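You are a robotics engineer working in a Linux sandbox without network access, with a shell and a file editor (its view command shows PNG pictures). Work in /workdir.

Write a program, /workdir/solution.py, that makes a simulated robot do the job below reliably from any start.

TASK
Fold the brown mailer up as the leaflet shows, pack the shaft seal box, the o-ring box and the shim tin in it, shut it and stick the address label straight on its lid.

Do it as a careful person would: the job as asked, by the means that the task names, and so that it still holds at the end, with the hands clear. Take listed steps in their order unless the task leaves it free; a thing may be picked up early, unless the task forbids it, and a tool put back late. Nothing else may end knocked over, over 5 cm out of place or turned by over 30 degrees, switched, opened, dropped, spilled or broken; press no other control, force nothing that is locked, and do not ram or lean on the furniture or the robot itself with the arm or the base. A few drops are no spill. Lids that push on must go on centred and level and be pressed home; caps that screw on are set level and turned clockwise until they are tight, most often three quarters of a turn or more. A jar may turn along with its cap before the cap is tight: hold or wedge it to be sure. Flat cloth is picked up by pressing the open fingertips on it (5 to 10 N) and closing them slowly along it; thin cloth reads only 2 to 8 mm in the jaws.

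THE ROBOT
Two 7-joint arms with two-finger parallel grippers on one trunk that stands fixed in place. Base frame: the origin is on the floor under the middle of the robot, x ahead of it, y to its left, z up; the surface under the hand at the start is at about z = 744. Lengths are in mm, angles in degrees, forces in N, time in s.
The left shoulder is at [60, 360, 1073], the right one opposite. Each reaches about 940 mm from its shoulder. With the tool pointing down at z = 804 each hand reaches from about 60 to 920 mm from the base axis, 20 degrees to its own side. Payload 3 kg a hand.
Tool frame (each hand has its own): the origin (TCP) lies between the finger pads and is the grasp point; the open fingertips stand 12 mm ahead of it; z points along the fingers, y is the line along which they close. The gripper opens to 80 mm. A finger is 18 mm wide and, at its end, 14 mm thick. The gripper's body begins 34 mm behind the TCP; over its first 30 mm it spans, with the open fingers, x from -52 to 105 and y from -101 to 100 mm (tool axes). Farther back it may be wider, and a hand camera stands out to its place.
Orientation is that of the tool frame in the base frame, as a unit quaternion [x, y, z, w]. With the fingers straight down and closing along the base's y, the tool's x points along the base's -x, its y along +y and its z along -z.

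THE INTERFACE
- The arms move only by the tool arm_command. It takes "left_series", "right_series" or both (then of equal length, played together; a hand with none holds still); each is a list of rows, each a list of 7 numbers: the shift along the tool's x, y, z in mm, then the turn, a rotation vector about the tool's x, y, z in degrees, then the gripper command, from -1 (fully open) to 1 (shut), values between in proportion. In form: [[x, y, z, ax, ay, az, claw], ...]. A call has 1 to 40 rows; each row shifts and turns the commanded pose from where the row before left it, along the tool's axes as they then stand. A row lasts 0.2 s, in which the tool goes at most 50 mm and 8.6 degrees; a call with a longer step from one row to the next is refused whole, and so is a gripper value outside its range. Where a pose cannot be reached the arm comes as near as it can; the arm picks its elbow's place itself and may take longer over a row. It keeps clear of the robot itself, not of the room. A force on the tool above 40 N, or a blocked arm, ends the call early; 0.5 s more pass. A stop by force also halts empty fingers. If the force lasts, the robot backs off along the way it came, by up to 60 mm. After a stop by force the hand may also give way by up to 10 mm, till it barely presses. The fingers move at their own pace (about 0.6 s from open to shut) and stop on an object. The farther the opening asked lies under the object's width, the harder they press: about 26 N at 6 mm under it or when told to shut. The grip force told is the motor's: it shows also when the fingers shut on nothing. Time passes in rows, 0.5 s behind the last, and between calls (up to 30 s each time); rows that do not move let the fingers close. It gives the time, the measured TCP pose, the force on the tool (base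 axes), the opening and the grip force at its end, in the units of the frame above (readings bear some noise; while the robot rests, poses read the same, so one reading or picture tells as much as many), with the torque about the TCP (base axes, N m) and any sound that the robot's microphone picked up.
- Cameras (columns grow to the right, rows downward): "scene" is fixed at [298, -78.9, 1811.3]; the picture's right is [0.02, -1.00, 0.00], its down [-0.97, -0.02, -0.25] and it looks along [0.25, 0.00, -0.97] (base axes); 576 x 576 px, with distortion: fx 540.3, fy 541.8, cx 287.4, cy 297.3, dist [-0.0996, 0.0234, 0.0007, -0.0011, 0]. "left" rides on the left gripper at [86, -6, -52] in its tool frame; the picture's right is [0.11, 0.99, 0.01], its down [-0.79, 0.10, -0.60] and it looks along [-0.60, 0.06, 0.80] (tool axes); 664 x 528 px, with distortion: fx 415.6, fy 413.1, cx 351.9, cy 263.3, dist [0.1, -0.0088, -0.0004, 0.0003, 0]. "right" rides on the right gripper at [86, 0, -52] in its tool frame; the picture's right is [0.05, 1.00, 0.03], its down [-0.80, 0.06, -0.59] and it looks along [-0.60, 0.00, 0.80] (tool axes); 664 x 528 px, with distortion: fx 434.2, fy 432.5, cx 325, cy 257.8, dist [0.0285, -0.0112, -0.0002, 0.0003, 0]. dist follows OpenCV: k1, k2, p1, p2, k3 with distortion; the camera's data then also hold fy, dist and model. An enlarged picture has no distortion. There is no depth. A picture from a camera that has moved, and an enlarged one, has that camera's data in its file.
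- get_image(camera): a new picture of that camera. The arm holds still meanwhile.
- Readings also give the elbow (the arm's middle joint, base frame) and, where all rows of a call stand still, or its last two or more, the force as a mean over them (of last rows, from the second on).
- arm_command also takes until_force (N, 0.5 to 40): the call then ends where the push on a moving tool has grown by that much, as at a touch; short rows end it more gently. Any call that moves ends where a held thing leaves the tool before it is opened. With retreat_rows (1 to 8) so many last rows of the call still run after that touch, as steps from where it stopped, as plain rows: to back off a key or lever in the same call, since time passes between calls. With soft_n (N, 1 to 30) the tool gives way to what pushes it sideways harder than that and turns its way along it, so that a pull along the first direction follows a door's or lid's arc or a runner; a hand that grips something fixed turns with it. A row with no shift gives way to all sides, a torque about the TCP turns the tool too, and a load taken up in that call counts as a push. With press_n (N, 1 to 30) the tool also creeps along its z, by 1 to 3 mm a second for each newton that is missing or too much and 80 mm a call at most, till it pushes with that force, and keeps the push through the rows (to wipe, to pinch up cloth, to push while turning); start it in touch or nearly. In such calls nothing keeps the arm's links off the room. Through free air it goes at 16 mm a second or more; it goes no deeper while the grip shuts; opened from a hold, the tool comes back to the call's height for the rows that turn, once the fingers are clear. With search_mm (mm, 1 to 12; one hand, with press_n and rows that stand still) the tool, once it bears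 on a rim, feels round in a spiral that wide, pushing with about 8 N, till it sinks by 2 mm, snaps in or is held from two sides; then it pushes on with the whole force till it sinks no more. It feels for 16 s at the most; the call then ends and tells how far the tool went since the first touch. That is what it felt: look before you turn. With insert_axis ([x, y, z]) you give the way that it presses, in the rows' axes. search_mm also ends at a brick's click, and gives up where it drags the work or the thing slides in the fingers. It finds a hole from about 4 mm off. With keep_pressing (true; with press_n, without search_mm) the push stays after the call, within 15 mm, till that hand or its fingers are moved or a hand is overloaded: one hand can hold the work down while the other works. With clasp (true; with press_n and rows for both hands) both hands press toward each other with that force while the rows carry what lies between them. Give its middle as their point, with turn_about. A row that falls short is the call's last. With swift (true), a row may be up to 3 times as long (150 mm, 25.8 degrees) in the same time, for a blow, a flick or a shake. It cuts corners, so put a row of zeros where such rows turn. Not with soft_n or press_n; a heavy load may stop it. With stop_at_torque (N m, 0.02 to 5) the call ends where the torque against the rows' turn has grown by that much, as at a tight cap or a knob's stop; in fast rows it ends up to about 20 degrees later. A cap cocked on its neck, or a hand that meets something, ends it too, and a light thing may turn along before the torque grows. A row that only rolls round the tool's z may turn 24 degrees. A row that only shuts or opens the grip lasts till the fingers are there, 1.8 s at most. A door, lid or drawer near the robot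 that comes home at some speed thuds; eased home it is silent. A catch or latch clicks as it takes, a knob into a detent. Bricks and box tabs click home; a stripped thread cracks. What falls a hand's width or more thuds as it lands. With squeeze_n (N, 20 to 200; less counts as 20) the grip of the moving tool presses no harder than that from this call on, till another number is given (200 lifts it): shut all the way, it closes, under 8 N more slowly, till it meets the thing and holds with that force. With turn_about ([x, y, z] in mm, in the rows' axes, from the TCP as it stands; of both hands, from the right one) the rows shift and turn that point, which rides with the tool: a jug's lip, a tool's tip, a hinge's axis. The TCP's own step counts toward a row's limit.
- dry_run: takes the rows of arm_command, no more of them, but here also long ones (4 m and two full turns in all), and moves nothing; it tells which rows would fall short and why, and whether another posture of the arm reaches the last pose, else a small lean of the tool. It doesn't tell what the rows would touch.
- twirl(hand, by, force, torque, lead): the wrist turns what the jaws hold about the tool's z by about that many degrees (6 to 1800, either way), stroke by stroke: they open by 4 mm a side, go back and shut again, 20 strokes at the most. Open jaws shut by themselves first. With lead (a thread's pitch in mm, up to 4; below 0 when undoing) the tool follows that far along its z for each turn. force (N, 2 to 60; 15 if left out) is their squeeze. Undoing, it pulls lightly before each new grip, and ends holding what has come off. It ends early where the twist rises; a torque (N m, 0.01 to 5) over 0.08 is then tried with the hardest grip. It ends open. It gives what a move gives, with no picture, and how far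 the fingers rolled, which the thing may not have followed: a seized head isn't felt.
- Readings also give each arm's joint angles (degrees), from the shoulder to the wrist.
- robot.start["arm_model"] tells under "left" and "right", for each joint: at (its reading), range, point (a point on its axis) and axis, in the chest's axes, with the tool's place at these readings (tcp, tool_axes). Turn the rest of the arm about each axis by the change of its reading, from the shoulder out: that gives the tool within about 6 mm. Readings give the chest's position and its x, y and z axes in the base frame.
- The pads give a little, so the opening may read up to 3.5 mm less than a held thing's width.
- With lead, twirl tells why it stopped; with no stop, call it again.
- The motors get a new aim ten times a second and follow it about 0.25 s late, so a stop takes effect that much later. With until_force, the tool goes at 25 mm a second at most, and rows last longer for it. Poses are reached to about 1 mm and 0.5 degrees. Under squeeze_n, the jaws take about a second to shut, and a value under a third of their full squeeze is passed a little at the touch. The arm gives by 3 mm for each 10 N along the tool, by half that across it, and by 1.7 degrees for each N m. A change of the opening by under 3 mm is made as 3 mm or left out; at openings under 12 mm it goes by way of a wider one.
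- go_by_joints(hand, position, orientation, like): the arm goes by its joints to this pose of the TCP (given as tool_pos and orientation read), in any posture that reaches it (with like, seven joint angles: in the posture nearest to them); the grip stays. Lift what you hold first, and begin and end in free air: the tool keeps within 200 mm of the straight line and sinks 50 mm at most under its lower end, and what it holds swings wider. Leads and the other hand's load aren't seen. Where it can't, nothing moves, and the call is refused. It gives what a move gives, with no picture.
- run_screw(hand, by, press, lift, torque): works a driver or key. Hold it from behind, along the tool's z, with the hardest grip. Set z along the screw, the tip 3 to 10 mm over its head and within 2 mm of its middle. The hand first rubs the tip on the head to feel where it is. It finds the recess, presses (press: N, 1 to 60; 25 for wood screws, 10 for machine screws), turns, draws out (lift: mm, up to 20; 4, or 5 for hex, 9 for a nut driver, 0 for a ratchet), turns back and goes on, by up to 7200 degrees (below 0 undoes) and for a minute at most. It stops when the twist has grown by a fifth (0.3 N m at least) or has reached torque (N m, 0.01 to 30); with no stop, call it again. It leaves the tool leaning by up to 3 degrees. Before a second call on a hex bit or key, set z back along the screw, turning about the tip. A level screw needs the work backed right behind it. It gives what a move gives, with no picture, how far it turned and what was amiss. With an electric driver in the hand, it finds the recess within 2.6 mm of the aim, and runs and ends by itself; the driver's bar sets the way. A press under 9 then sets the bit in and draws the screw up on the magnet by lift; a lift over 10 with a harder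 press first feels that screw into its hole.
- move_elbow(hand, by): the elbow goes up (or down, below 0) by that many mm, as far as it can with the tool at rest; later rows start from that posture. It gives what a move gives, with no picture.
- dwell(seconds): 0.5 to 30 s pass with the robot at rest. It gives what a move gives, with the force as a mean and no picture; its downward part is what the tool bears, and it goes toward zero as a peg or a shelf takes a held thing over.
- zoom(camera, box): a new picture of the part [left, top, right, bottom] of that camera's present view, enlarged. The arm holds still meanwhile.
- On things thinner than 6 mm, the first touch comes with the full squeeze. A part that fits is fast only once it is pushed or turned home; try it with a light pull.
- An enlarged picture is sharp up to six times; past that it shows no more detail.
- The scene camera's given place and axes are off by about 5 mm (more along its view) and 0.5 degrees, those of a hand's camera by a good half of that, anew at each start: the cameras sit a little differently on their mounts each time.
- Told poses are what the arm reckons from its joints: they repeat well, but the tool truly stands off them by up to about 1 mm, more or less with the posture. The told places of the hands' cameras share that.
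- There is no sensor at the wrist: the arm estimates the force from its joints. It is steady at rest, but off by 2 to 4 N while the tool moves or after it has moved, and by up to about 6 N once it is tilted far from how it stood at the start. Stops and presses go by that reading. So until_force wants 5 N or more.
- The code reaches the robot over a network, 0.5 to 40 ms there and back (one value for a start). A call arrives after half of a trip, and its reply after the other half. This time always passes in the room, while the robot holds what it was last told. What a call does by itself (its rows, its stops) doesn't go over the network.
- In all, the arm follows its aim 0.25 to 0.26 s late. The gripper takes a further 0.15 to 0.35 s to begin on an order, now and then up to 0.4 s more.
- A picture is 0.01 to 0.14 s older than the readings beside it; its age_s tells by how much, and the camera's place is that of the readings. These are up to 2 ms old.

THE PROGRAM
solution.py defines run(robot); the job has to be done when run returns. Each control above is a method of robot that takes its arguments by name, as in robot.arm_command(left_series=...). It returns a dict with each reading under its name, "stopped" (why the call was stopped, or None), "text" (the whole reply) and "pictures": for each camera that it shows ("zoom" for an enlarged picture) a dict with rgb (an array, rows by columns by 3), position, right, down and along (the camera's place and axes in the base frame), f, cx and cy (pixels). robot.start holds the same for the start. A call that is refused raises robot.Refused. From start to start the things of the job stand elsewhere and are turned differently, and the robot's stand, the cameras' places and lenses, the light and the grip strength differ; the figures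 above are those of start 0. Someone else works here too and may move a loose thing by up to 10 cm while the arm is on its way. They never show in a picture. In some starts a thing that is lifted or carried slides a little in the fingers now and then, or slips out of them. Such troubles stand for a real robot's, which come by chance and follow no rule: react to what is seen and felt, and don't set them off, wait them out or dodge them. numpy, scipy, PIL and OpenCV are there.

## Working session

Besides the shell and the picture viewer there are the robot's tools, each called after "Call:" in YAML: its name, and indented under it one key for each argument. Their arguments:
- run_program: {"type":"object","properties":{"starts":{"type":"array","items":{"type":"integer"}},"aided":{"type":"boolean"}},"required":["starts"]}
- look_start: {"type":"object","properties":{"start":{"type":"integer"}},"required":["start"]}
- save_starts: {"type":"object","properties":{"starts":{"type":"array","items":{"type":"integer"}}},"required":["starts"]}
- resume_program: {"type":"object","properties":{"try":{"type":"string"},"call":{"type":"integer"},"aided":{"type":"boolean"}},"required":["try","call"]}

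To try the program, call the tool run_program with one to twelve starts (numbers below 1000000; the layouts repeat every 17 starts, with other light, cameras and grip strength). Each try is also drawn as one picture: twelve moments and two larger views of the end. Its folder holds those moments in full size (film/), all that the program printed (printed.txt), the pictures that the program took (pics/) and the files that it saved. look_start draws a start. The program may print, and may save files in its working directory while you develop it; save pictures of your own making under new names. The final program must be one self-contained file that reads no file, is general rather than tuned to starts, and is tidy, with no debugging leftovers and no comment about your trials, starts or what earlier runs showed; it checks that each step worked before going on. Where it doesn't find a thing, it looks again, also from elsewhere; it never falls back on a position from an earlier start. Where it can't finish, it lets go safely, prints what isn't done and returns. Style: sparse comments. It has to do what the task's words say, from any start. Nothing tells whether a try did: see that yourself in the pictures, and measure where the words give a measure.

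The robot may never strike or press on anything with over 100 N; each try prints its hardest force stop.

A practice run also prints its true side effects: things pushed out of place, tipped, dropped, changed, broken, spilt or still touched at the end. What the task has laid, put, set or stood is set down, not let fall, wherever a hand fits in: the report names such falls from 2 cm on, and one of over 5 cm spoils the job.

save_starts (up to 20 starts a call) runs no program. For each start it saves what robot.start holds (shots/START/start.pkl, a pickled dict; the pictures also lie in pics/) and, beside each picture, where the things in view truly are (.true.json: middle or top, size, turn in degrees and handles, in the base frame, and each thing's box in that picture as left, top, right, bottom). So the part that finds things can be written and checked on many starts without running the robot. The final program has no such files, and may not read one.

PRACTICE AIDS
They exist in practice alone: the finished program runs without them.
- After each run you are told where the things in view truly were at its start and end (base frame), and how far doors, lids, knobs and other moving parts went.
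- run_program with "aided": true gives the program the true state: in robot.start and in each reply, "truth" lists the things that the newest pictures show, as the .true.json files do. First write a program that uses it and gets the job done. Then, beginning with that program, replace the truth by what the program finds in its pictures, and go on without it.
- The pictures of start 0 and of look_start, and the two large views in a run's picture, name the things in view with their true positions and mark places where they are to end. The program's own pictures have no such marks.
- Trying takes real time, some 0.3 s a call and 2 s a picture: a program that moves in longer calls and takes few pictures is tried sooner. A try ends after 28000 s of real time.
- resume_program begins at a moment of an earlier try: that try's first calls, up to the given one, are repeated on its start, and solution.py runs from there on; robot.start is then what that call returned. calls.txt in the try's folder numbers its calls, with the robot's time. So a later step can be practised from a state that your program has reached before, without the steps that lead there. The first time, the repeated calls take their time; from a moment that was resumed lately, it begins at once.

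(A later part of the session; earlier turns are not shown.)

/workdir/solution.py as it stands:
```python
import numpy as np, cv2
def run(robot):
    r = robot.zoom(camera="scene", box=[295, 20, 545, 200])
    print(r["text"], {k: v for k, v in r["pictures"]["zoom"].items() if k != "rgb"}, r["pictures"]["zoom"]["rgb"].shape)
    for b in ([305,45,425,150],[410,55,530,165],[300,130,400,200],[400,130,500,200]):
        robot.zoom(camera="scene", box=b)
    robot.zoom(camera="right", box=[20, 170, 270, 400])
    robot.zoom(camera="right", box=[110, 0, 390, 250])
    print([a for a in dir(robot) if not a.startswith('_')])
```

View /workdir/tmp/a.png

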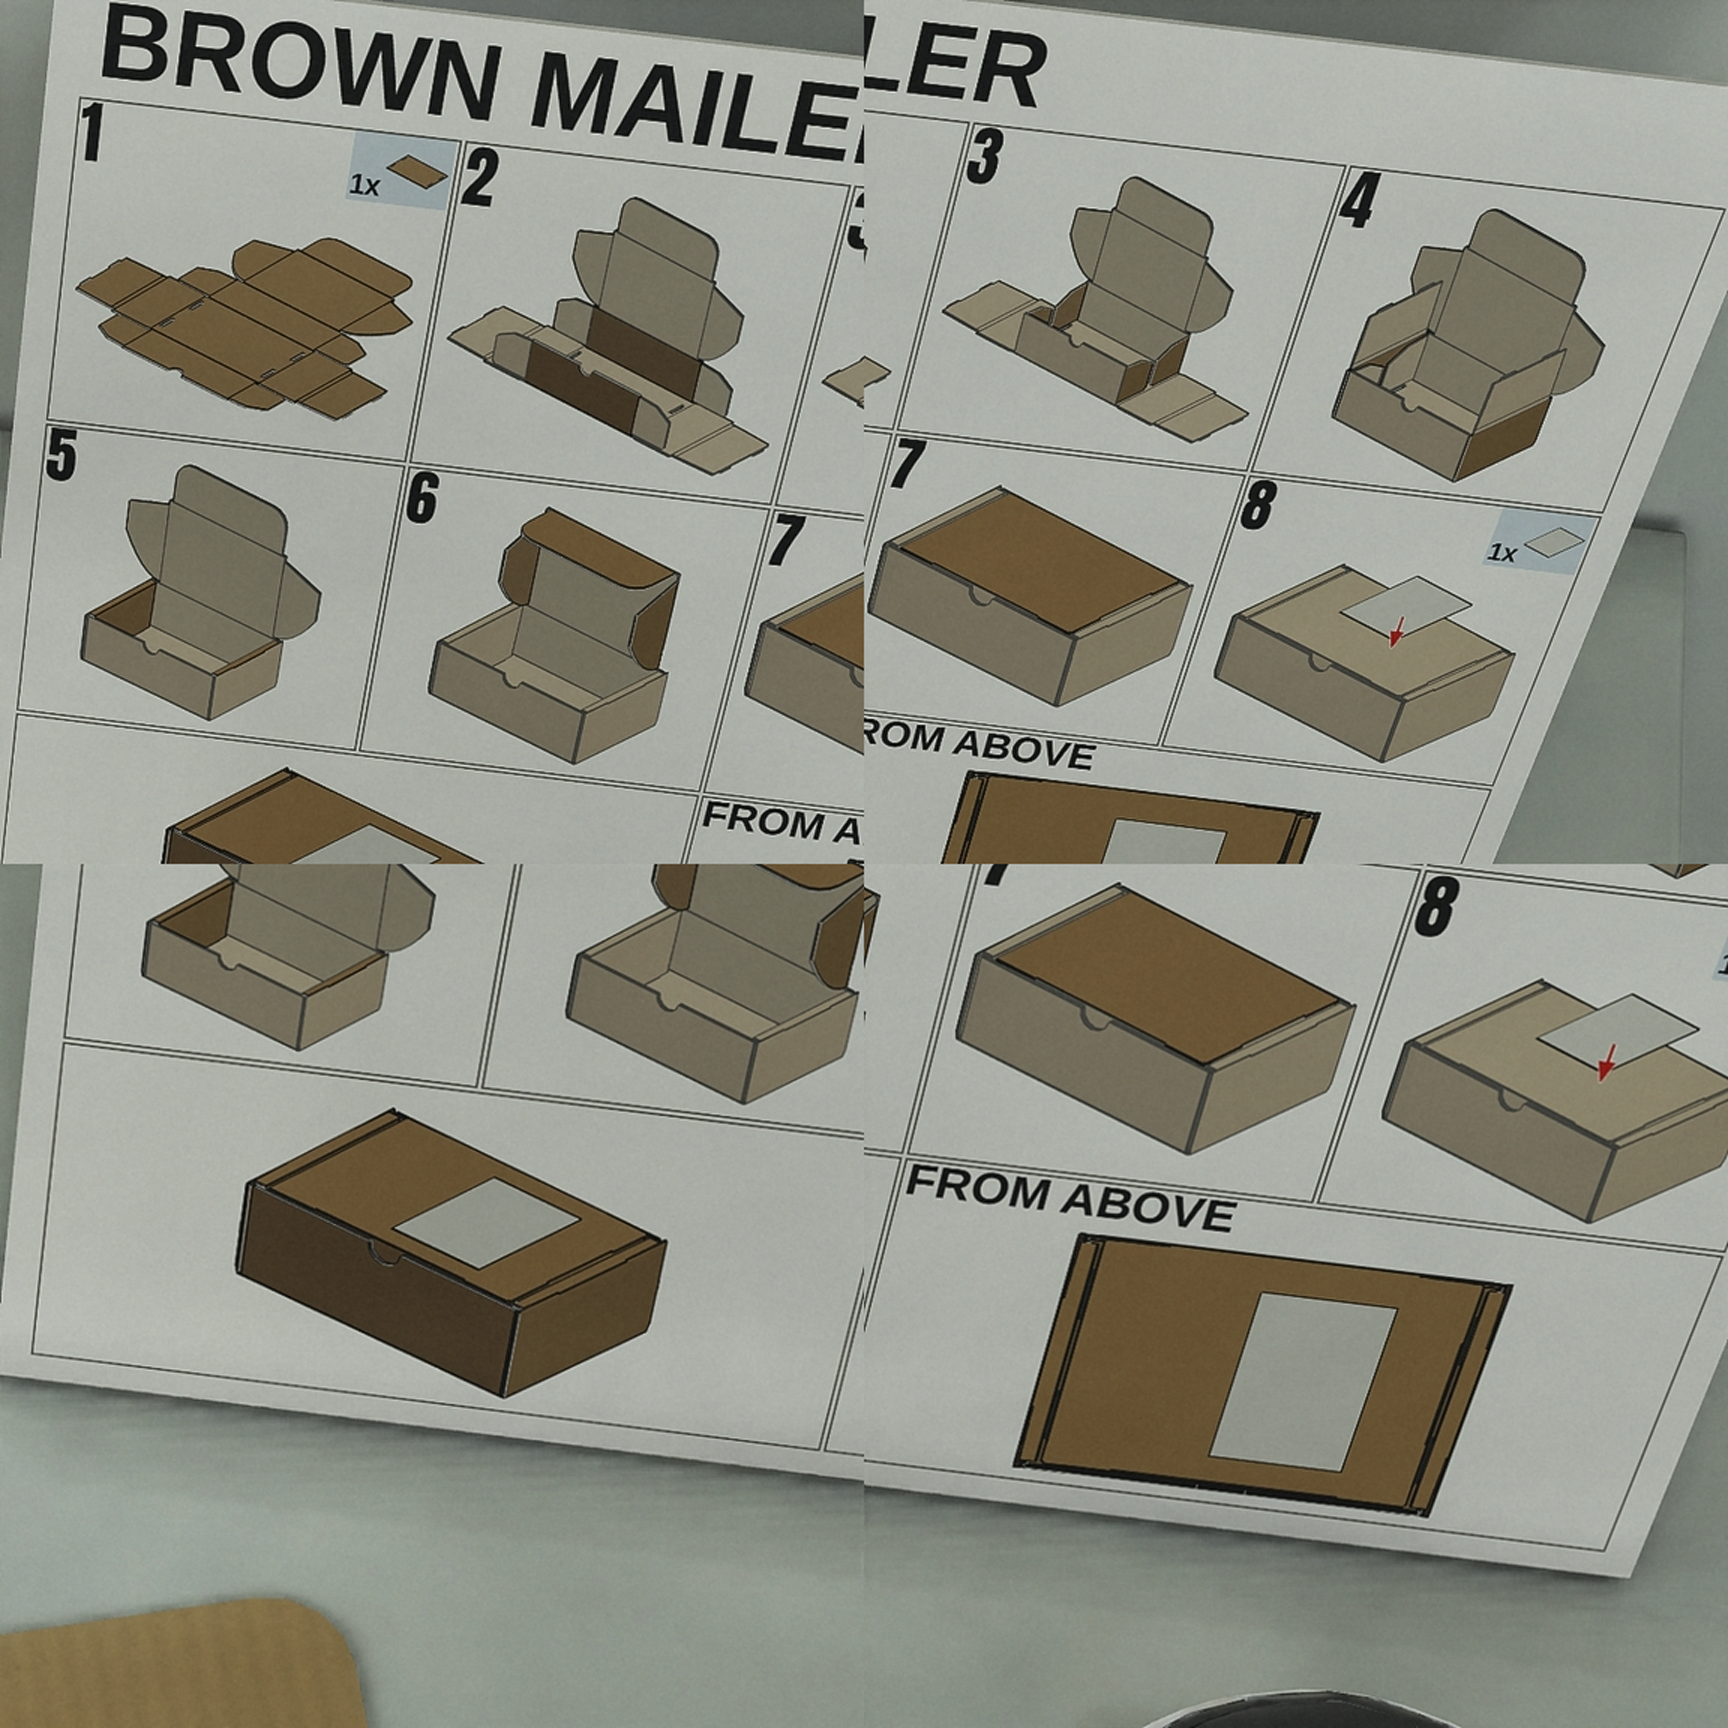

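View /workdir/tmp/b.png

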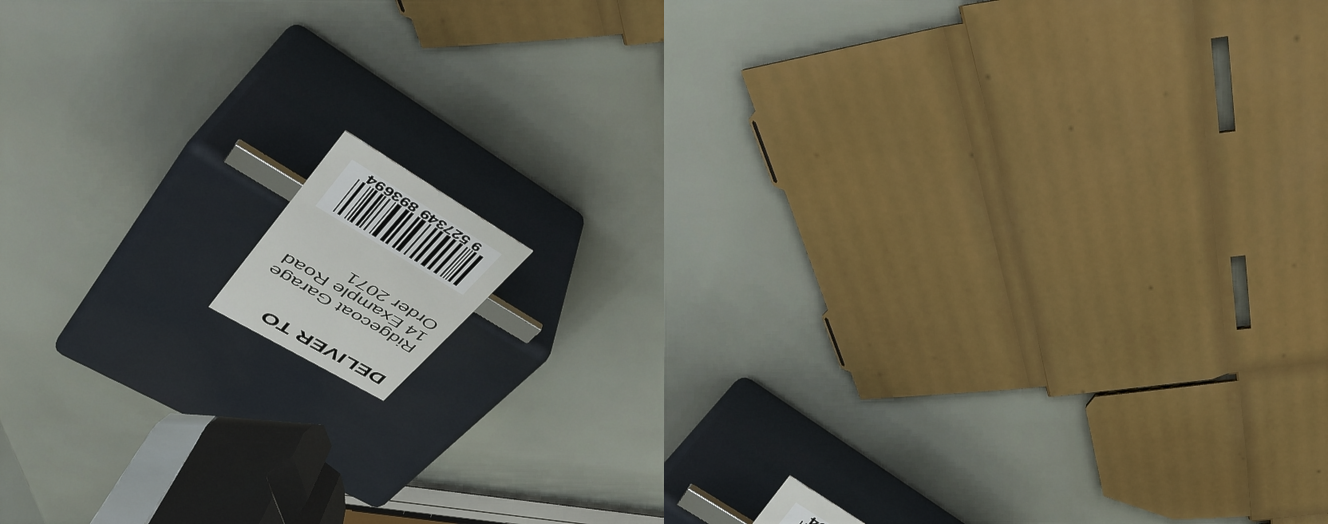

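View /workdir/runs/002_start0/film.png

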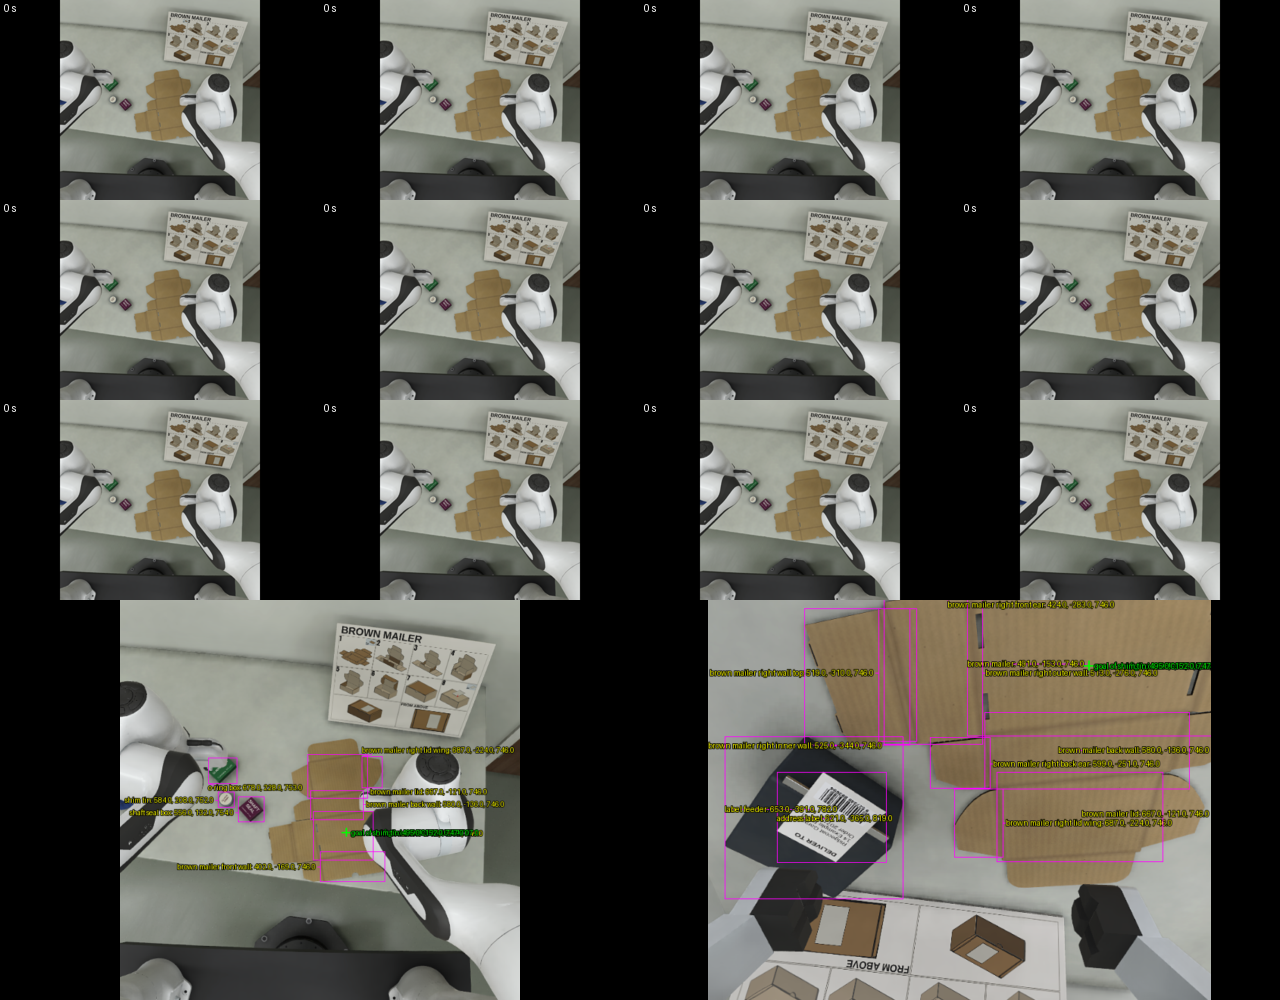

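```bash
cd /workdir; mkdir -p dev; pip list 2>/dev/null | head -40; which gcc g++ cc
cat > dev/lib0.py <<'EOF'
import time
import numpy as np
import cv2
from scipy.spatial.transform import Rotation as Rot

HANDS = ("left", "right")
np.set_printoptions(precision=1, suppress=True, linewidth=200)

def unit(v):
    v = np.asarray(v, float)
    return v / np.linalg.norm(v)

def pose(p, R=None):
    T = np.eye(4)
    T[:3, 3] = p
    if R is not None:
        T[:3, :3] = R
    return T

def rot(axis, deg):
    return Rot.from_rotvec(unit(axis) * np.radians(deg)).as_matrix()

def axes(z, x):
    z = unit(z)
    x = unit(np.asarray(x, float) - z * np.dot(x, z))
    return np.column_stack([x, np.cross(z, x), z])

def inv(T):
    return pose(-T[:3, :3].T @ T[:3, 3], T[:3, :3].T)

def step(A, B):
    D = inv(A) @ B
    return D[:3, 3], np.degrees(Rot.from_matrix(D[:3, :3]).as_rotvec())

def between(A, B, s):
    _, w = step(A, B)
    return pose(A[:3, 3] + s * (B[:3, 3] - A[:3, 3]), A[:3, :3] @ Rot.from_rotvec(np.radians(w) * s).as_matrix())

class Arms:
    def __init__(self, robot):
        self.robot = robot
        self.r = robot.start
        self.aim = {h: self.at(h) for h in HANDS}
        self.gap = {h: 80.0 if self.r[h + "_grip_width"] > 78 else self.r[h + "_grip_width"] for h in HANDS}
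        for h in HANDS:
            if self.r[h + "_gripper_force"] > 5: self.gap[h] = 0

    def at(self, h):
        return pose(self.r[h + "_tool_pos"], Rot.from_quat(self.r[h + "_orientation"]).as_matrix())

    def force(self, h):
        return np.array(self.r[h + "_ft_force"])

    def move(self, left=None, right=None, mm=45, deg=8, gap=None, rest=0, **opt):
        paths = {}
        for h, way in (("left", left), ("right", right)):
            if way is None:
                continue
            if isinstance(way, np.ndarray) and way.ndim == 2:
                way = [way]
            cur, out = self.aim[h], []
            for T in way:
                d, w = step(cur, T)
                n = max(1, int(np.ceil(max(np.linalg.norm(d) / mm, np.linalg.norm(w) / deg))))
                out += [between(cur, T, (i + 1) / n) for i in range(n)]
                cur = T
            paths[h] = out
            if gap is not None:
                self.gap[h] = gap[h] if isinstance(gap, dict) else gap
        n = max(len(p) for p in paths.values()) + rest
        for p in paths.values():
            p += [p[-1]] * (n - len(p))
        for a in range(0, n, 40):
            series = {}
            for h, p in paths.items():
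                rows = []
                for T in p[a:a + 40]:
                    d, w = step(self.aim[h], T)
                    rows.append([float(x) for x in (*d, *w, 1 - self.gap[h] / 40)])
                    self.aim[h] = T
                series[h + "_series"] = rows
            self.r = self.robot.arm_command(**series, **opt)
            if self.r["stopped"] or opt:
                for h in paths:
                    self.aim[h] = self.at(h)
            if self.r["stopped"]:
                print("STOP", self.r["stopped"])
                return False
        return True

    def go(self, h, way, **k):
        return self.move(**{h: way}, **k)
EOF
cat > dev/e1.py <<'EOF'
def run(robot):
    A = Arms(robot)
    t=time.time()
    L = pose([480, 120, 950], axes([0,0,-1],[-1,0,0]))
    # right camera looks at the left hand along +y
    def view(campos, target, up=(0,0,1)):
        a = unit(np.array(target,float)-campos)
        u = unit(np.array(up,float) - a*np.dot(up,a))
        z = 0.8*a + 0.6*u
        x = -0.6*a + 0.8*u
        R = axes(z,x)
        return pose(np.array(campos)-R@np.array([86,0,-52]),R)
    V = view([480,-200,985],[480,120,985],up=(-1,0,0))
    print(V)
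    A.move(left=L, right=V, gap={'left':0,'right':80})
    print(time.time()-t, A.r['text'], A.r.keys(), A.r.get('pictures',{}).keys())
    for yaw in (0,90,-90):
        A.move(left=pose(L[:3,3], rot([0,0,1],yaw)@L[:3,:3]), gap=0 if yaw>=0 else 40, rest=3)
        t=time.time()
        r=robot.get_image(camera='right')
        print(time.time()-t, r.keys(), r['text'])
        robot.zoom(camera='right', box=[165,100,485,400])
        print(A.r['left_joint angles'])
    robot.get_image(camera='scene')
EOF
cat dev/lib0.py dev/e1.py > solution.py
```

```text
which: no gcc in (/usr/local/sbin:/usr/local/bin:/usr/sbin:/usr/bin:/sbin:/bin)
which: no g++ in (/usr/local/sbin:/usr/local/bin:/usr/sbin:/usr/bin:/sbin:/bin)
which: no cc in (/usr/local/sbin:/usr/local/bin:/usr/sbin:/usr/bin:/sbin:/bin)
```

Call:
run_program:
  starts: [14]
  aided: true

```text
start 14: the program ran to its end; ended at 14 s after 11 calls; force stops 0; side effects: none; picture: runs/003_start14/film.png
truly, at the start (base frame, mm): brown mailer middle [509.0, -57.0, 746.0], turned -81.0 degrees; shaft seal box middle [648.0, 323.0, 754.0], turned 12.0 degrees; brown mailer inside top [512.0, -56.0, 747.0], turned -81.0 degrees; o-ring box middle [796.0, 110.0, 752.0], turned 170.0 degrees; shim tin middle [636.0, 228.0, 753.0], turned 161.0 degrees; address label middle [618.0, -300.0, 819.0], turned -106.0 degrees; label feeder middle [656.0, -311.0, 782.0], turned -106.0 degrees; brown mailer right inner wall middle [539.0, -249.0, 746.0], turned to 0.0 degrees (shut 90.0, open 0.0); brown mailer right wall top middle [533.0, -215.0, 746.0], turned to 0.0 degrees (shut 90.0, open 0.0); brown mailer right outer wall middle [528.0, -180.0, 746.0], turned to -0.0 degrees (shut 90.0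, open 0.0); brown mailer right back ear middle [615.0, -158.0, 746.0], turned to 0.0 degrees (shut 90.0, open 0.0); brown mailer right front ear middle [439.0, -186.0, 746.0], turned to -0.0 degrees (shut 90.0, open 0.0); brown mailer right lid wing middle [703.0, -133.0, 746.0], turned to 0.0 degrees (shut 90.0, open 0.0); brown mailer back wall middle [598.0, -43.0, 746.0], turned to -0.0 degrees (shut 90.0, open 0.0); brown mailer left inner wall middle [478.0, 135.0, 746.0], turned to 0.0 degrees (shut 90.0, open 0.0); brown mailer front wall middle [419.0, -71.0, 746.0], turned to 0.0 degrees (shut 90.0, open 0.0)
truly, at the end (base frame, mm): brown mailer middle [509.0, -57.0, 746.0], turned -81.0 degrees; shaft seal box middle [648.0, 323.0, 754.0], turned 12.0 degrees; brown mailer inside top [512.0, -56.0, 747.0], turned -81.0 degrees; o-ring box middle [796.0, 110.0, 752.0], turned 170.0 degrees; shim tin middle [636.0, 228.0, 753.0], turned 161.0 degrees; brown mailer left inner wall middle [478.0, 135.0, 746.0], turned to 0.0 degrees (shut 90.0, open 0.0); brown mailer left wall top middle [484.0, 101.0, 746.0], turned to 0.0 degrees (shut 90.0, open 0.0); brown mailer left outer wall middle [489.0, 67.0, 746.0], turned to -0.0 degrees (shut 90.0, open 0.0); brown mailer left front ear middle [402.0, 44.0, 746.0], turned to -0.0 degrees (shut 90.0, open 0.0); brown mailer left back ear middle [579.0, 72.0, 746.0], turned to 0.0 degrees (shut 90.0, open 0.0); brown mailer right outer wall middle [528.0, -180.0, 746.0], turned to -0.0 degrees (shut 90.0, open 0.0); brown mailer back wall middle [598.0, -43.0, 746.0], turned to -0.0 degrees (shut 90.0, open 0.0); brown mailer front wall middle [419.0, -71.0, 746.0], turned to 0.0 degrees (shut 90.0, open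 0.0); brown mailer right wall top middle [533.0, -215.0, 746.0], turned to 0.0 degrees (shut 90.0, open 0.0); brown mailer right back ear middle [615.0, -158.0, 746.0], turned to 0.0 degrees (shut 90.0, open 0.0); brown mailer right front ear middle [439.0, -186.0, 746.0], turned to -0.0 degrees (shut 90.0, open 0.0)
truly, parts that move: brown mailer right inner wall turns from 90 (shut) to 0 (open) degrees: 0 at the start, 0 to 0 on the way, 0 at the end; brown mailer right wall top turns from 90 (shut) to 0 (open) degrees: 0 at the start, 0 to 0 on the way, 0 at the end; brown mailer right outer wall turns from 90 (shut) to 0 (open) degrees: -0 at the start, -0 to -0 on the way, -0 at the end; brown mailer right back ear turns from 90 (shut) to 0 (open) degrees: 0 at the start, 0 to 0 on the way, 0 at the end; brown mailer right front ear turns from 90 (shut) to 0 (open) degrees: -0 at the start, -0 to -0 on the way, -0 at the end; brown mailer right lid wing turns from 90 (shut) to 0 (open) degrees: 0 at the start, 0 to 0 on the way, 0 at the end; brown mailer back wall turns from 90 (shut) to 0 (open) degrees: -0 at the start, -0 to -0 on the way, -0 at the end; brown mailer left inner wall turns from 90 (shut) to 0 (open) degrees: 0 at the start, 0 to 0 on the way, 0 at the end
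[[  -0.8    0.    -0.6  517.6]
 [  -0.6    0.     0.8 -106.8]
 [   0.     1.     0.   985. ]
 [   0.     0.     0.     1. ]]
2.163234233856201 time: 3.1
left_tool_pos: [479.9, 120.2, 950.1]
left_orientation: [-0.002, 1.0, 0.001, -0.001]
left_ft_force: [-1.9, 0.0, 0.2]
left_wrist_torque: [-0.06, -0.19, 0.38]
left_grip_width: 0.0
left_gripper_force: 30.0
left_joint angles: [11.6, -0.6, 18.1, 139.0, 0.1, 41.7, 29.9]
left_elbow: [128.0, 320.0, 1390.0]
right_tool_pos: [518.1, -106.9, 985.2]
right_orientation: [-0.223, 0.672, 0.67, -0.223]
right_ft_force: [-4.3, -3.2, -0.9]
right_wrist_torque: [0.22, -0.01, -0.46]
right_grip_width: 80.0
right_gripper_force: 0.1
right_joint angles: [0.5, 31.4, 6.2, 109.2, 63.4, 106.8, -53.7]
right_elbow: [294.9, -348.9, 1300.1]
left joints allow a turn about the tool's z of: [230.0, -80.0]
right joints allow a turn about the tool's z of: [170.0, -160.0]
chest position: [0.2, 0.1, 1073.1]
chest axes: [[1.0, 0.0001, -0.0001], [-0.0001, 1.0, 0.0], [0.0001, 0.0, 1.0]] dict_keys(['stopped', 'text', 'time', 'left_tool_pos', 'left_orientation', 'left_ft_force', 'left_wrist_torque', 'left_grip_width', 'left_gripper_force', 'left_joint angles', 'left_elbow', 'right_tool_pos', 'right_orientation', 'right_ft_force', 'right_wrist_torque', 'right_grip_width', 'right_gripper_force', 'right_joint angles', 'right_elbow', "left joints allow a turn about the tool's z of", "right joints allow a turn about the tool's z of", 'chest position', 'chest axes', 'truth', 'pictures']) dict_keys([])
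1.27207612991333 dict_keys(['stopped', 'text', 'taken', 'truth', 'pictures']) taken
[11.6, -0.6, 18.1, 139.0, 0.1, 41.7, 29.9]
1.1760575771331787 dict_keys(['stopped', 'text', 'taken', 'truth', 'pictures']) taken
[11.3, -0.7, 18.4, 139.1, 0.6, 41.4, 119.2]
1.2627832889556885 dict_keys(['stopped', 'text', 'taken', 'truth', 'pictures']) taken
[13.0, -0.8, 16.8, 139.3, 0.4, 41.2, -60.8]
```

```bash
cd /workdir; cat > dev/mont.py <<'EOF'
import cv2, numpy as np, glob, sys
# usage: mont.py out cols width pattern...
out, cols, w = sys.argv[1], int(sys.argv[2]), int(sys.argv[3])
fs=[]
for p in sys.argv[4:]: fs+=sorted(glob.glob(p))
ims=[]
for f in fs:
    im=cv2.imread(f); s=w/im.shape[1]
    im=cv2.resize(im,(w,int(im.shape[0]*s)),interpolation=cv2.INTER_AREA if s<1 else cv2.INTER_CUBIC)
    cv2.putText(im,f.split('/')[-1][:-4],(4,16),0,0.55,(0,0,255),2)
    ims.append(im)
h=max(i.shape[0] for i in ims)
ims=[np.vstack([i,np.zeros((h-i.shape[0],w,3),np.uint8)]) for i in ims]
while len(ims)%cols: ims.append(np.zeros_like(ims[0]))
cv2.imwrite(out,np.vstack([np.hstack(ims[r:r+cols]) for r in range(0,len(ims),cols)]))
print(len(fs))
EOF
python3 dev/mont.py tmp/a.png 3 600 'runs/003_start14/pics/00[1-9]_right.png' 'runs/003_start14/pics/*zoom.png'; ls runs/003_start14/pics; cat runs/003_start14/pics/*zoom.json
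```

```text
5
000_left.json
000_left.png
000_right.json
000_right.png
000_scene.json
000_scene.png
003_right.json
003_right.png
004_zoom.json
004_zoom.png
007_right.json
007_right.png
008_zoom.json
008_zoom.png
011_right.json
011_right.png
012_zoom.json
012_zoom.png
013_scene.json
013_scene.png
{"position": [475.4, -199.1, 981.8], "right": [-0.0935, 0.0268, 0.9953], "down": [0.9956, 0.0, 0.0936], "along": [0.0025, 0.9997, -0.0268], "f": 800.8, "cx": 347.1, "cy": 297.0, "age_s": 0.083}{"position": [475.3, -199.3, 981.8], "right": [-0.0935, 0.0268, 0.9953], "down": [0.9956, -0.0003, 0.0936], "along": [0.0028, 0.9997, -0.0268], "f": 800.8, "cx": 347.1, "cy": 297.0, "age_s": 0.063}{"position": [475.3, -199.3, 981.8], "right": [-0.0935, 0.0268, 0.9953], "down": [0.9956, -0.0002, 0.0935], "along": [0.0027, 0.9997, -0.0268], "f": 800.8, "cx": 347.1, "cy": 297.0, "age_s": 0.073}
```

View /workdir/tmp/a.png

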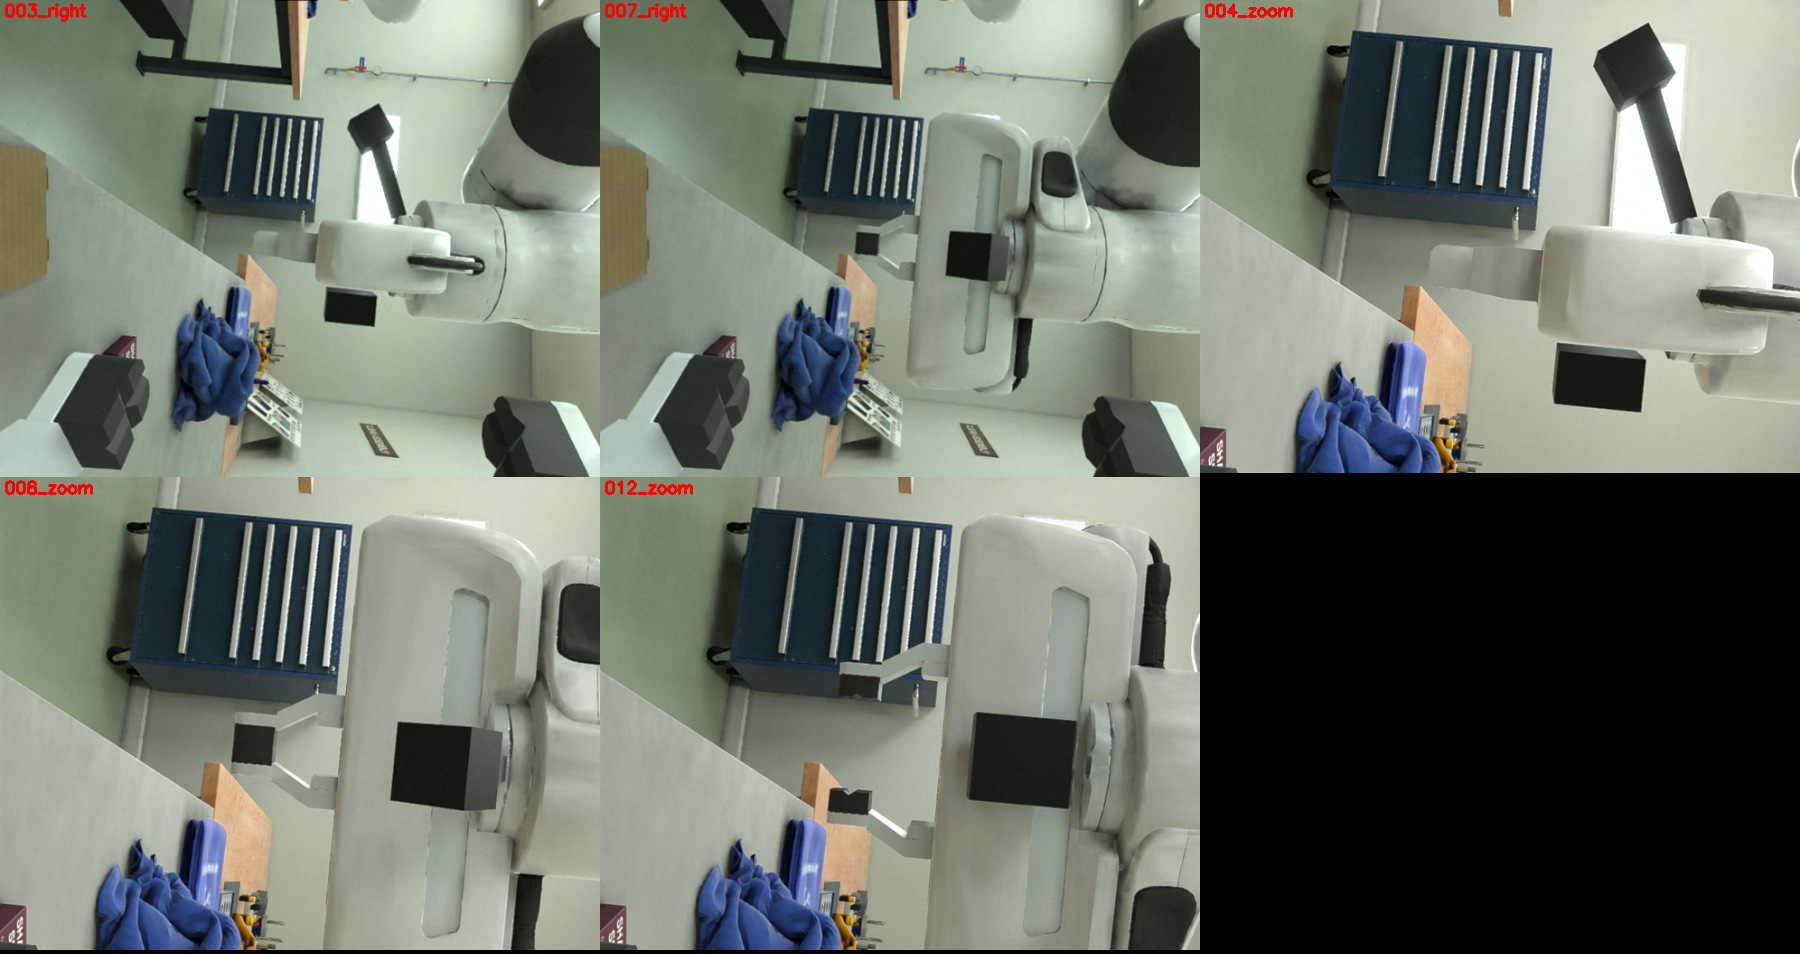

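```bash
cd /workdir; cat > dev/dbg.py <<'EOF'
SHORT = {'front wall':'F','back wall':'B','lid':'lid','tuck flap':'tuck','left outer wall':'Lo','left wall top':'Lt','left inner wall':'Li','right outer wall':'Ro','right wall top':'Rt','right inner wall':'Ri','left front ear':'eLF','right front ear':'eRF','left back ear':'eLB','right back ear':'eRB','left lid wing':'wL','right lid wing':'wR'}
def things(r):
    t = r.get('truth')
    if t is None: return {}
    if isinstance(t, dict): t = t['things']
    return {x['name']: x for x in t}
def true_frame(r):
    m = things(r)['brown mailer']
    return pose(m['centre'], rot([0,0,1], m['yaw']))
def tell(A, tag, M=None):
    T = things(A.r)
    s = ' '.join('%s=%.0f' % (v, T['brown mailer '+k]['now']) for k, v in SHORT.items() if 'brown mailer '+k in T and abs(T['brown mailer '+k]['now'])>0.5)
    m = T.get('brown mailer')
    ms = '' if m is None else 'M%s y%.0f t%s' % ([int(x) for x in m['centre']], m['yaw'], m['tilt'])
    Mi = np.eye(4) if M is None else inv(M)
    out = ''
    for h in HANDS:
        tip = (Mi @ A.at(h) @ [0,0,12,1])[:3]
        out += ' %s%s f%s g%.0f' % (h[0], tip, Mi[:3,:3] @ A.force(h), A.r[h+'_grip_width'])
    snd = [l for l in A.r['text'].split('\n') if 'sound' in l or 'heard' in l]
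    print('%-10s t%.0f %s |%s | %s %s' % (tag, A.r['time'], ms, out, s, snd or ''))
EOF
cat > dev/e2.py <<'EOF'
def run(robot):
    A = Arms(robot)
    M = true_frame(robot.start)
    def tip(p, z=(0,0,-1), x=(0,-1,0)):
        R = axes(z,x)
        return M @ pose(np.array(p,float)-R@[0,0,12], R)
    A.move(left=tip([-190,0,120]), right=tip([45,-140,120]), gap=0)
    A.move(left=tip([-190,0,10]), right=tip([45,-140,10]))
    tell(A,'above',M)
    A.move(left=tip([-190,0,-5]), mm=1, until_force=6); tell(A,'touchL',M); print(A.r['text'])
    A.move(left=A.aim['left'], rest=6, press_n=20, keep_pressing=True); tell(A,'press',M); print(A.r['text'])
    A.move(right=tip([45,-140,-8]), mm=1, until_force=6); tell(A,'touchR',M)
    z0 = (inv(M)@A.at('right')@[0,0,12,1])[2]
    for dz in (0.5,1,1.5,2,2.5):
        A.move(right=tip([45,-140,z0+dz]), rest=2); tell(A,'up%.1f'%dz,M)
    for y in (-134,-132,-131,-130,-129):
        A.move(right=tip([45,y,z0+2.5]), rest=2); tell(A,'y%.1f'%y,M)
    robot.get_image(camera='right')
EOF
cat dev/lib0.py dev/dbg.py dev/e2.py > solution.py
```

```text
(no output)
```

Call:
run_program:
  starts: [14]
  aided: true

```text
start 14: the program ran to its end; ended at 23 s after 16 calls; force stops 0; side effects: so mailer front is still touched; so mailer left inner is still touched; picture: runs/004_start14/film.png
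truly, at the start (base frame, mm): brown mailer middle [509.0, -57.0, 746.0], turned -81.0 degrees; shaft seal box middle [648.0, 323.0, 754.0], turned 12.0 degrees; brown mailer inside top [512.0, -56.0, 747.0], turned -81.0 degrees; o-ring box middle [796.0, 110.0, 752.0], turned 170.0 degrees; shim tin middle [636.0, 228.0, 753.0], turned 161.0 degrees; address label middle [618.0, -300.0, 819.0], turned -106.0 degrees; label feeder middle [656.0, -311.0, 782.0], turned -106.0 degrees; brown mailer right inner wall middle [539.0, -249.0, 746.0], turned to 0.0 degrees (shut 90.0, open 0.0); brown mailer right wall top middle [533.0, -215.0, 746.0], turned to 0.0 degrees (shut 90.0, open 0.0); brown mailer right outer wall middle [528.0, -180.0, 746.0], turned to -0.0 degrees (shut 90.0, open 0.0); brown mailer right back ear middle [615.0, -158.0, 746.0], turned to 0.0 degrees (shut 90.0, open 0.0); brown mailer right front ear middle [439.0, -186.0, 746.0], turned to -0.0 degrees (shut 90.0, open 0.0); brown mailer right lid wing middle [703.0, -133.0, 746.0], turned to 0.0 degrees (shut 90.0, open 0.0); brown mailer back wall middle [598.0, -43.0, 746.0], turned to -0.0 degrees (shut 90.0, open 0.0); brown mailer left inner wall middle [478.0, 135.0, 746.0], turned to 0.0 degrees (shut 90.0, open 0.0); brown mailer front wall middle [419.0, -71.0, 746.0], turned to 0.0 degrees (shut 90.0, open 0.0)
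truly, at the end (base frame, mm): brown mailer middle [510.0, -57.0, 746.0], turned -81.0 degrees; shaft seal box middle [648.0, 323.0, 754.0], turned 12.0 degrees; brown mailer inside top [514.0, -56.0, 747.0], turned -81.0 degrees; o-ring box middle [796.0, 110.0, 752.0], turned 170.0 degrees; shim tin middle [636.0, 228.0, 753.0], turned 161.0 degrees; address label middle [618.0, -300.0, 819.0], turned -106.0 degrees; brown mailer left inner wall middle [479.0, 135.0, 746.0], turned to 0.2 degrees (shut 90.0, open 0.0); brown mailer left wall top middle [485.0, 101.0, 746.0], turned to -0.2 degrees (shut 90.0, open 0.0); brown mailer front wall middle [421.0, -72.0, 746.0], turned to -0.0 degrees (shut 90.0, open 0.0); brown mailer left outer wall middle [490.0, 66.0, 746.0], turned to -0.0 degrees (shut 90.0, open 0.0); brown mailer right front ear middle [441.0, -186.0, 746.0], turned to 0.0 degrees (shut 90.0, open 0.0); brown mailer left back ear middle [580.0, 72.0, 746.0], turned to 0.0 degrees (shut 90.0, open 0.0); brown mailer left front ear middle [404.0, 43.0, 746.0], turned to -0.0 degrees (shut 90.0, open 0.0); brown mailer right outer wall middle [531.0, -180.0, 746.0], turned to 0.0 degrees (shut 90.0, open 0.0); brown mailer right wall top middle [536.0, -215.0, 746.0], turned to -0.0 degrees (shut 90.0, open 0.0); brown mailer right inner wall middle [542.0, -249.0, 746.0], turned to -0.0 degrees (shut 90.0, open 0.0)
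truly, parts that move: brown mailer right inner wall turns from 90 (shut) to 0 (open) degrees: 0 at the start, 0 to 0 on the way, -0 at the end; brown mailer right wall top turns from 90 (shut) to 0 (open) degrees: 0 at the start, 0 to 0 on the way, -0 at the end; brown mailer right outer wall turns from 90 (shut) to 0 (open) degrees: -0 at the start, -0 to -0 on the way, 0 at the end; brown mailer right back ear turns from 90 (shut) to 0 (open) degrees: 0 at the start, 0 to 0 on the way, 0 at the end; brown mailer right front ear turns from 90 (shut) to 0 (open) degrees: -0 at the start, -0 to -0 on the way, 0 at the end; brown mailer right lid wing turns from 90 (shut) to 0 (open) degrees: 0 at the start, 0 to 0 on the way, 0 at the end; brown mailer back wall turns from 90 (shut) to 0 (open) degrees: -0 at the start, -0 to -0 on the way, -0 at the end; brown mailer left inner wall turns from 90 (shut) to 0 (open) degrees: 0 at the start, 0 to 0.2 on the way, 0.2 at the end
ation: [-0.077, 0.997, 0.0, 0.0]
left_ft_force: [-6.2, 4.7, 18.9]
left_mean force: [-6.12, 4.72, 18.45]
left_still pressing with: 20
left_wrist_torque: [-0.32, -0.03, 0.28]
left_grip_width: 0.0
left_gripper_force: 29.5
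left_joint angles: [17.8, 27.2, 8.3, 138.7, -15.0, 14.9, 48.6]
left_elbow: [262.9, 282.1, 1317.1]
right_tool_pos: [377.5, -123.5, 767.9]
right_orientation: [-0.08, 0.997, -0.001, 0.001]
right_ft_force: [-0.2, -0.1, 1.3]
right_mean force: [-0.23, -0.05, 1.23]
right_wrist_torque: [-0.18, 0.02, 0.2]
right_grip_width: 0.0
right_gripper_force: 32.2
right_joint angles: [25.0, 19.1, 7.4, 153.7, -19.1, 7.8, 41.8]
right_elbow: [219.1, -274.1, 1345.0]
left joints allow a turn about the tool's z of: [290.0, -130.0]
chest position: [-0.3, 0.1, 1073.1]
chest axes: [[1.0, 0.0, 0.0004], [0.0, 1.0, 0.0], [-0.0004, 0.0, 1.0]]
STOP stopped in row 14 (right hand): the force on the tool changed by as much as was asked; the commanded pose now lies on the row's line, as far along as the tool got
touchR     t11 M[509, -57, 746] y-81 t0 | l[-190.1   -0.2    1.4] f[-6.3 -6.2 21.5] g0 r[  45.  -140.3   -1.3] f[-1.1 -1.3  1.7] g0 |  
up0.5      t12 M[509, -57, 746] y-81 t0 | l[-190.1   -0.2    1.4] f[-6.3 -6.  21.1] g0 r[  44.7 -139.9   -1.3] f[-1.4 -1.1  1.5] g0 |  
up1.0      t14 M[509, -57, 746] y-81 t0 | l[-190.1   -0.2    1.4] f[-6.2 -5.9 21.1] g0 r[  44.7 -139.9   -1.3] f[-1.3 -1.2  1.5] g0 |  
up1.5      t15 M[509, -57, 746] y-81 t0 | l[-190.1   -0.2    1.4] f[-6.2 -5.9 21.1] g0 r[  45.  -140.1    0.1] f[-0.9 -0.3  0.2] g0 |  
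up2.0      t16 M[509, -57, 746] y-81 t0 | l[-190.1   -0.2    1.4] f[-6.2 -6.  21.1] g0 r[  45.  -140.1    0.1] f[-0.9 -0.4  0.3] g0 |  
up2.5      t17 M[509, -57, 746] y-81 t0 | l[-190.1   -0.2    1.4] f[-6.1 -5.9 21.1] g0 r[  44.7 -139.5    1.1] f[-1.8  0.3  0.2] g0 |  
y-134.0    t18 M[509, -57, 746] y-81 t0 | l[-190.1   -0.2    1.4] f[-6.2 -5.9 21. ] g0 r[  45.1 -134.     1.5] f[-1.2 -1.2 -0.7] g0 |  
y-132.0    t19 M[509, -57, 746] y-81 t0 | l[-190.1   -0.2    1.4] f[-6.2 -5.9 20.9] g0 r[  44.7 -131.9    1.5] f[-0.5 -1.1  0.3] g0 |  
y-131.0    t20 M[509, -57, 746] y-81 t0 | l[-190.    -0.     1.4] f[-6.  -5.7 20.8] g0 r[  45.  -131.     0.6] f[-0.4 -2.3 -0.5] g0 |  
y-130.0    t22 M[510, -57, 746] y-81 t0 | l[-189.9    0.1    1.4] f[-5.2 -5.1 20.5] g0 r[  44.6 -130.1    0.9] f[-0.7 -1.1 -0.1] g0 |  
y-129.0    t23 M[510, -57, 746] y-81 t0 | l[-189.9    0.3    1.1] f[-4.9 -4.5 20.2] g0 r[  45.4 -129.3    1.1] f[-1.3 -1.9  0.1] g0 |
```

```bash
cd /workdir; cat $(ls -d runs/* | tail -1)/printed.txt | grep -v -e chest -e elbow -e orientation -e 'allow a turn' -e 'joint angles'
```

```text
above      t3 M[509, -57, 746] y-81 t0 | l[-190.7   -0.3    9.7] f[-0.7 -2.   1.1] g0 r[  45.  -140.2    9.6] f[ 0.5 -1.5  1.7] g0 |  
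STOP stopped in row 12 (left hand): the force on the tool changed by as much as was asked; the commanded pose now lies on the row's line, as far along as the tool got
touchL     t6 M[509, -57, 746] y-81 t0 | l[-190.2   -0.3    1.7] f[-1.7 -0.4  0.8] g0 r[  45.2 -140.1    9.7] f[-0.  -0.2  1.2] g0 |  
time: 6.0
left_tool_pos: [479.0, 130.8, 759.7]
left_ft_force: [-0.7, 1.6, 0.8]
left_wrist_torque: [-0.36, -0.09, 0.27]
left_grip_width: 0.0
left_gripper_force: 29.9
right_tool_pos: [377.7, -123.5, 767.7]
right_ft_force: [-0.2, 0.0, 1.2]
right_wrist_torque: [-0.2, 0.03, 0.2]
right_grip_width: 0.0
right_gripper_force: 31.9
stopped in row 12 (left hand): the force on the tool changed by as much as was asked; the commanded pose now lies on the row's line, as far along as the tool got
press      t8 M[509, -57, 746] y-81 t0 | l[-190.2   -0.2    1.5] f[-5.6 -5.4 18.9] g0 r[  45.1 -140.3    9.9] f[ 0.1 -0.2  1.3] g0 |  
time: 7.9
left_tool_pos: [479.1, 130.8, 759.5]
left_ft_force: [-6.2, 4.7, 18.9]
left_mean force: [-6.12, 4.72, 18.45]
left_still pressing with: 20
left_wrist_torque: [-0.32, -0.03, 0.28]
left_grip_width: 0.0
left_gripper_force: 29.5
right_tool_pos: [377.5, -123.5, 767.9]
right_ft_force: [-0.2, -0.1, 1.3]
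right_mean force: [-0.23, -0.05, 1.23]
right_wrist_torque: [-0.18, 0.02, 0.2]
right_grip_width: 0.0
right_gripper_force: 32.2
STOP stopped in row 14 (right hand): the force on the tool changed by as much as was asked; the commanded pose now lies on the row's line, as far along as the tool got
touchR     t11 M[509, -57, 746] y-81 t0 | l[-190.1   -0.2    1.4] f[-6.3 -6.2 21.5] g0 r[  45.  -140.3   -1.3] f[-1.1 -1.3  1.7] g0 |  
up0.5      t12 M[509, -57, 746] y-81 t0 | l[-190.1   -0.2    1.4] f[-6.3 -6.  21.1] g0 r[  44.7 -139.9   -1.3] f[-1.4 -1.1  1.5] g0 |  
up1.0      t14 M[509, -57, 746] y-81 t0 | l[-190.1   -0.2    1.4] f[-6.2 -5.9 21.1] g0 r[  44.7 -139.9   -1.3] f[-1.3 -1.2  1.5] g0 |  
up1.5      t15 M[509, -57, 746] y-81 t0 | l[-190.1   -0.2    1.4] f[-6.2 -5.9 21.1] g0 r[  45.  -140.1    0.1] f[-0.9 -0.3  0.2] g0 |  
up2.0      t16 M[509, -57, 746] y-81 t0 | l[-190.1   -0.2    1.4] f[-6.2 -6.  21.1] g0 r[  45.  -140.1    0.1] f[-0.9 -0.4  0.3] g0 |  
up2.5      t17 M[509, -57, 746] y-81 t0 | l[-190.1   -0.2    1.4] f[-6.1 -5.9 21.1] g0 r[  44.7 -139.5    1.1] f[-1.8  0.3  0.2] g0 |  
y-134.0    t18 M[509, -57, 746] y-81 t0 | l[-190.1   -0.2    1.4] f[-6.2 -5.9 21. ] g0 r[  45.1 -134.     1.5] f[-1.2 -1.2 -0.7] g0 |  
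y-132.0    t19 M[509, -57, 746] y-81 t0 | l[-190.1   -0.2    1.4] f[-6.2 -5.9 20.9] g0 r[  44.7 -131.9    1.5] f[-0.5 -1.1  0.3] g0 |  
y-131.0    t20 M[509, -57, 746] y-81 t0 | l[-190.    -0.     1.4] f[-6.  -5.7 20.8] g0 r[  45.  -131.     0.6] f[-0.4 -2.3 -0.5] g0 |  
y-130.0    t22 M[510, -57, 746] y-81 t0 | l[-189.9    0.1    1.4] f[-5.2 -5.1 20.5] g0 r[  44.6 -130.1    0.9] f[-0.7 -1.1 -0.1] g0 |  
y-129.0    t23 M[510, -57, 746] y-81 t0 | l[-189.9    0.3    1.1] f[-4.9 -4.5 20.2] g0 r[  45.4 -129.3    1.1] f[-1.3 -1.9  0.1] g0 |  
```

```bash
cd /workdir; python3 - <<'EOF'
s=open('dev/dbg.py').read()
s='''import builtins
_log = open('log.txt','w')
def print(*a):
    builtins.print(*a, file=_log, flush=True)
'''+s
open('dev/dbg.py','w').write(s)
s=open('dev/lib0.py').read()
s=s.replace('print("STOP", self.r["stopped"])','"as was asked" in self.r["stopped"] or print("STOP", self.r["stopped"])')
open('dev/lib0.py','w').write(s)
EOF
cat > dev/e2.py <<'EOF'
def run(robot):
    A = Arms(robot)
    M = true_frame(robot.start)
    def tip(p, z=(0,0,-1), x=(0,-1,0)):
        R = axes(z,x)
        return M @ pose(np.array(p,float)-R@[0,0,12], R)
    A.move(left=tip([0,215,120]), right=tip([35,-140,120]), gap={'left':80,'right':0})
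    A.move(left=tip([0,215,8]), right=tip([35,-140,8]))
    tell(A,'above',M)
    A.move(left=tip([0,215,-5]), mm=1, until_force=6); tell(A,'touchL',M)
    A.move(left=A.aim['left'], rest=6, press_n=25, keep_pressing=True); tell(A,'press',M)
    A.move(right=tip([35,-140,-0.5]), mm=3)
    for y in (-131,-130,-129):
        A.move(right=tip([35,y,-0.5]), rest=2); tell(A,'y%.1f'%y,M)
    def arc(a, r=61.0):
        a=np.radians(a)
        return tip([35,-59-r*np.cos(a)-9,-0.5+r*np.sin(a)])
    a0=0
    for a in (3,6,10,20,30,45,60,75,85):
        A.move(right=[arc(b) for b in np.linspace(a0,a,4)[1:]], rest=2); tell(A,'a%d'%a,M); a0=a
    robot.get_image(camera='right');robot.get_image(camera='scene')
    A.move(right=tip([35,-73,90]), rest=2); tell(A,'off',M)
    for i in range(3):
        A.r=robot.dwell(seconds=3); tell(A,'dwell',M)
EOF
cat dev/lib0.py dev/dbg.py dev/e2.py > solution.py
```

```text
(no output)
```

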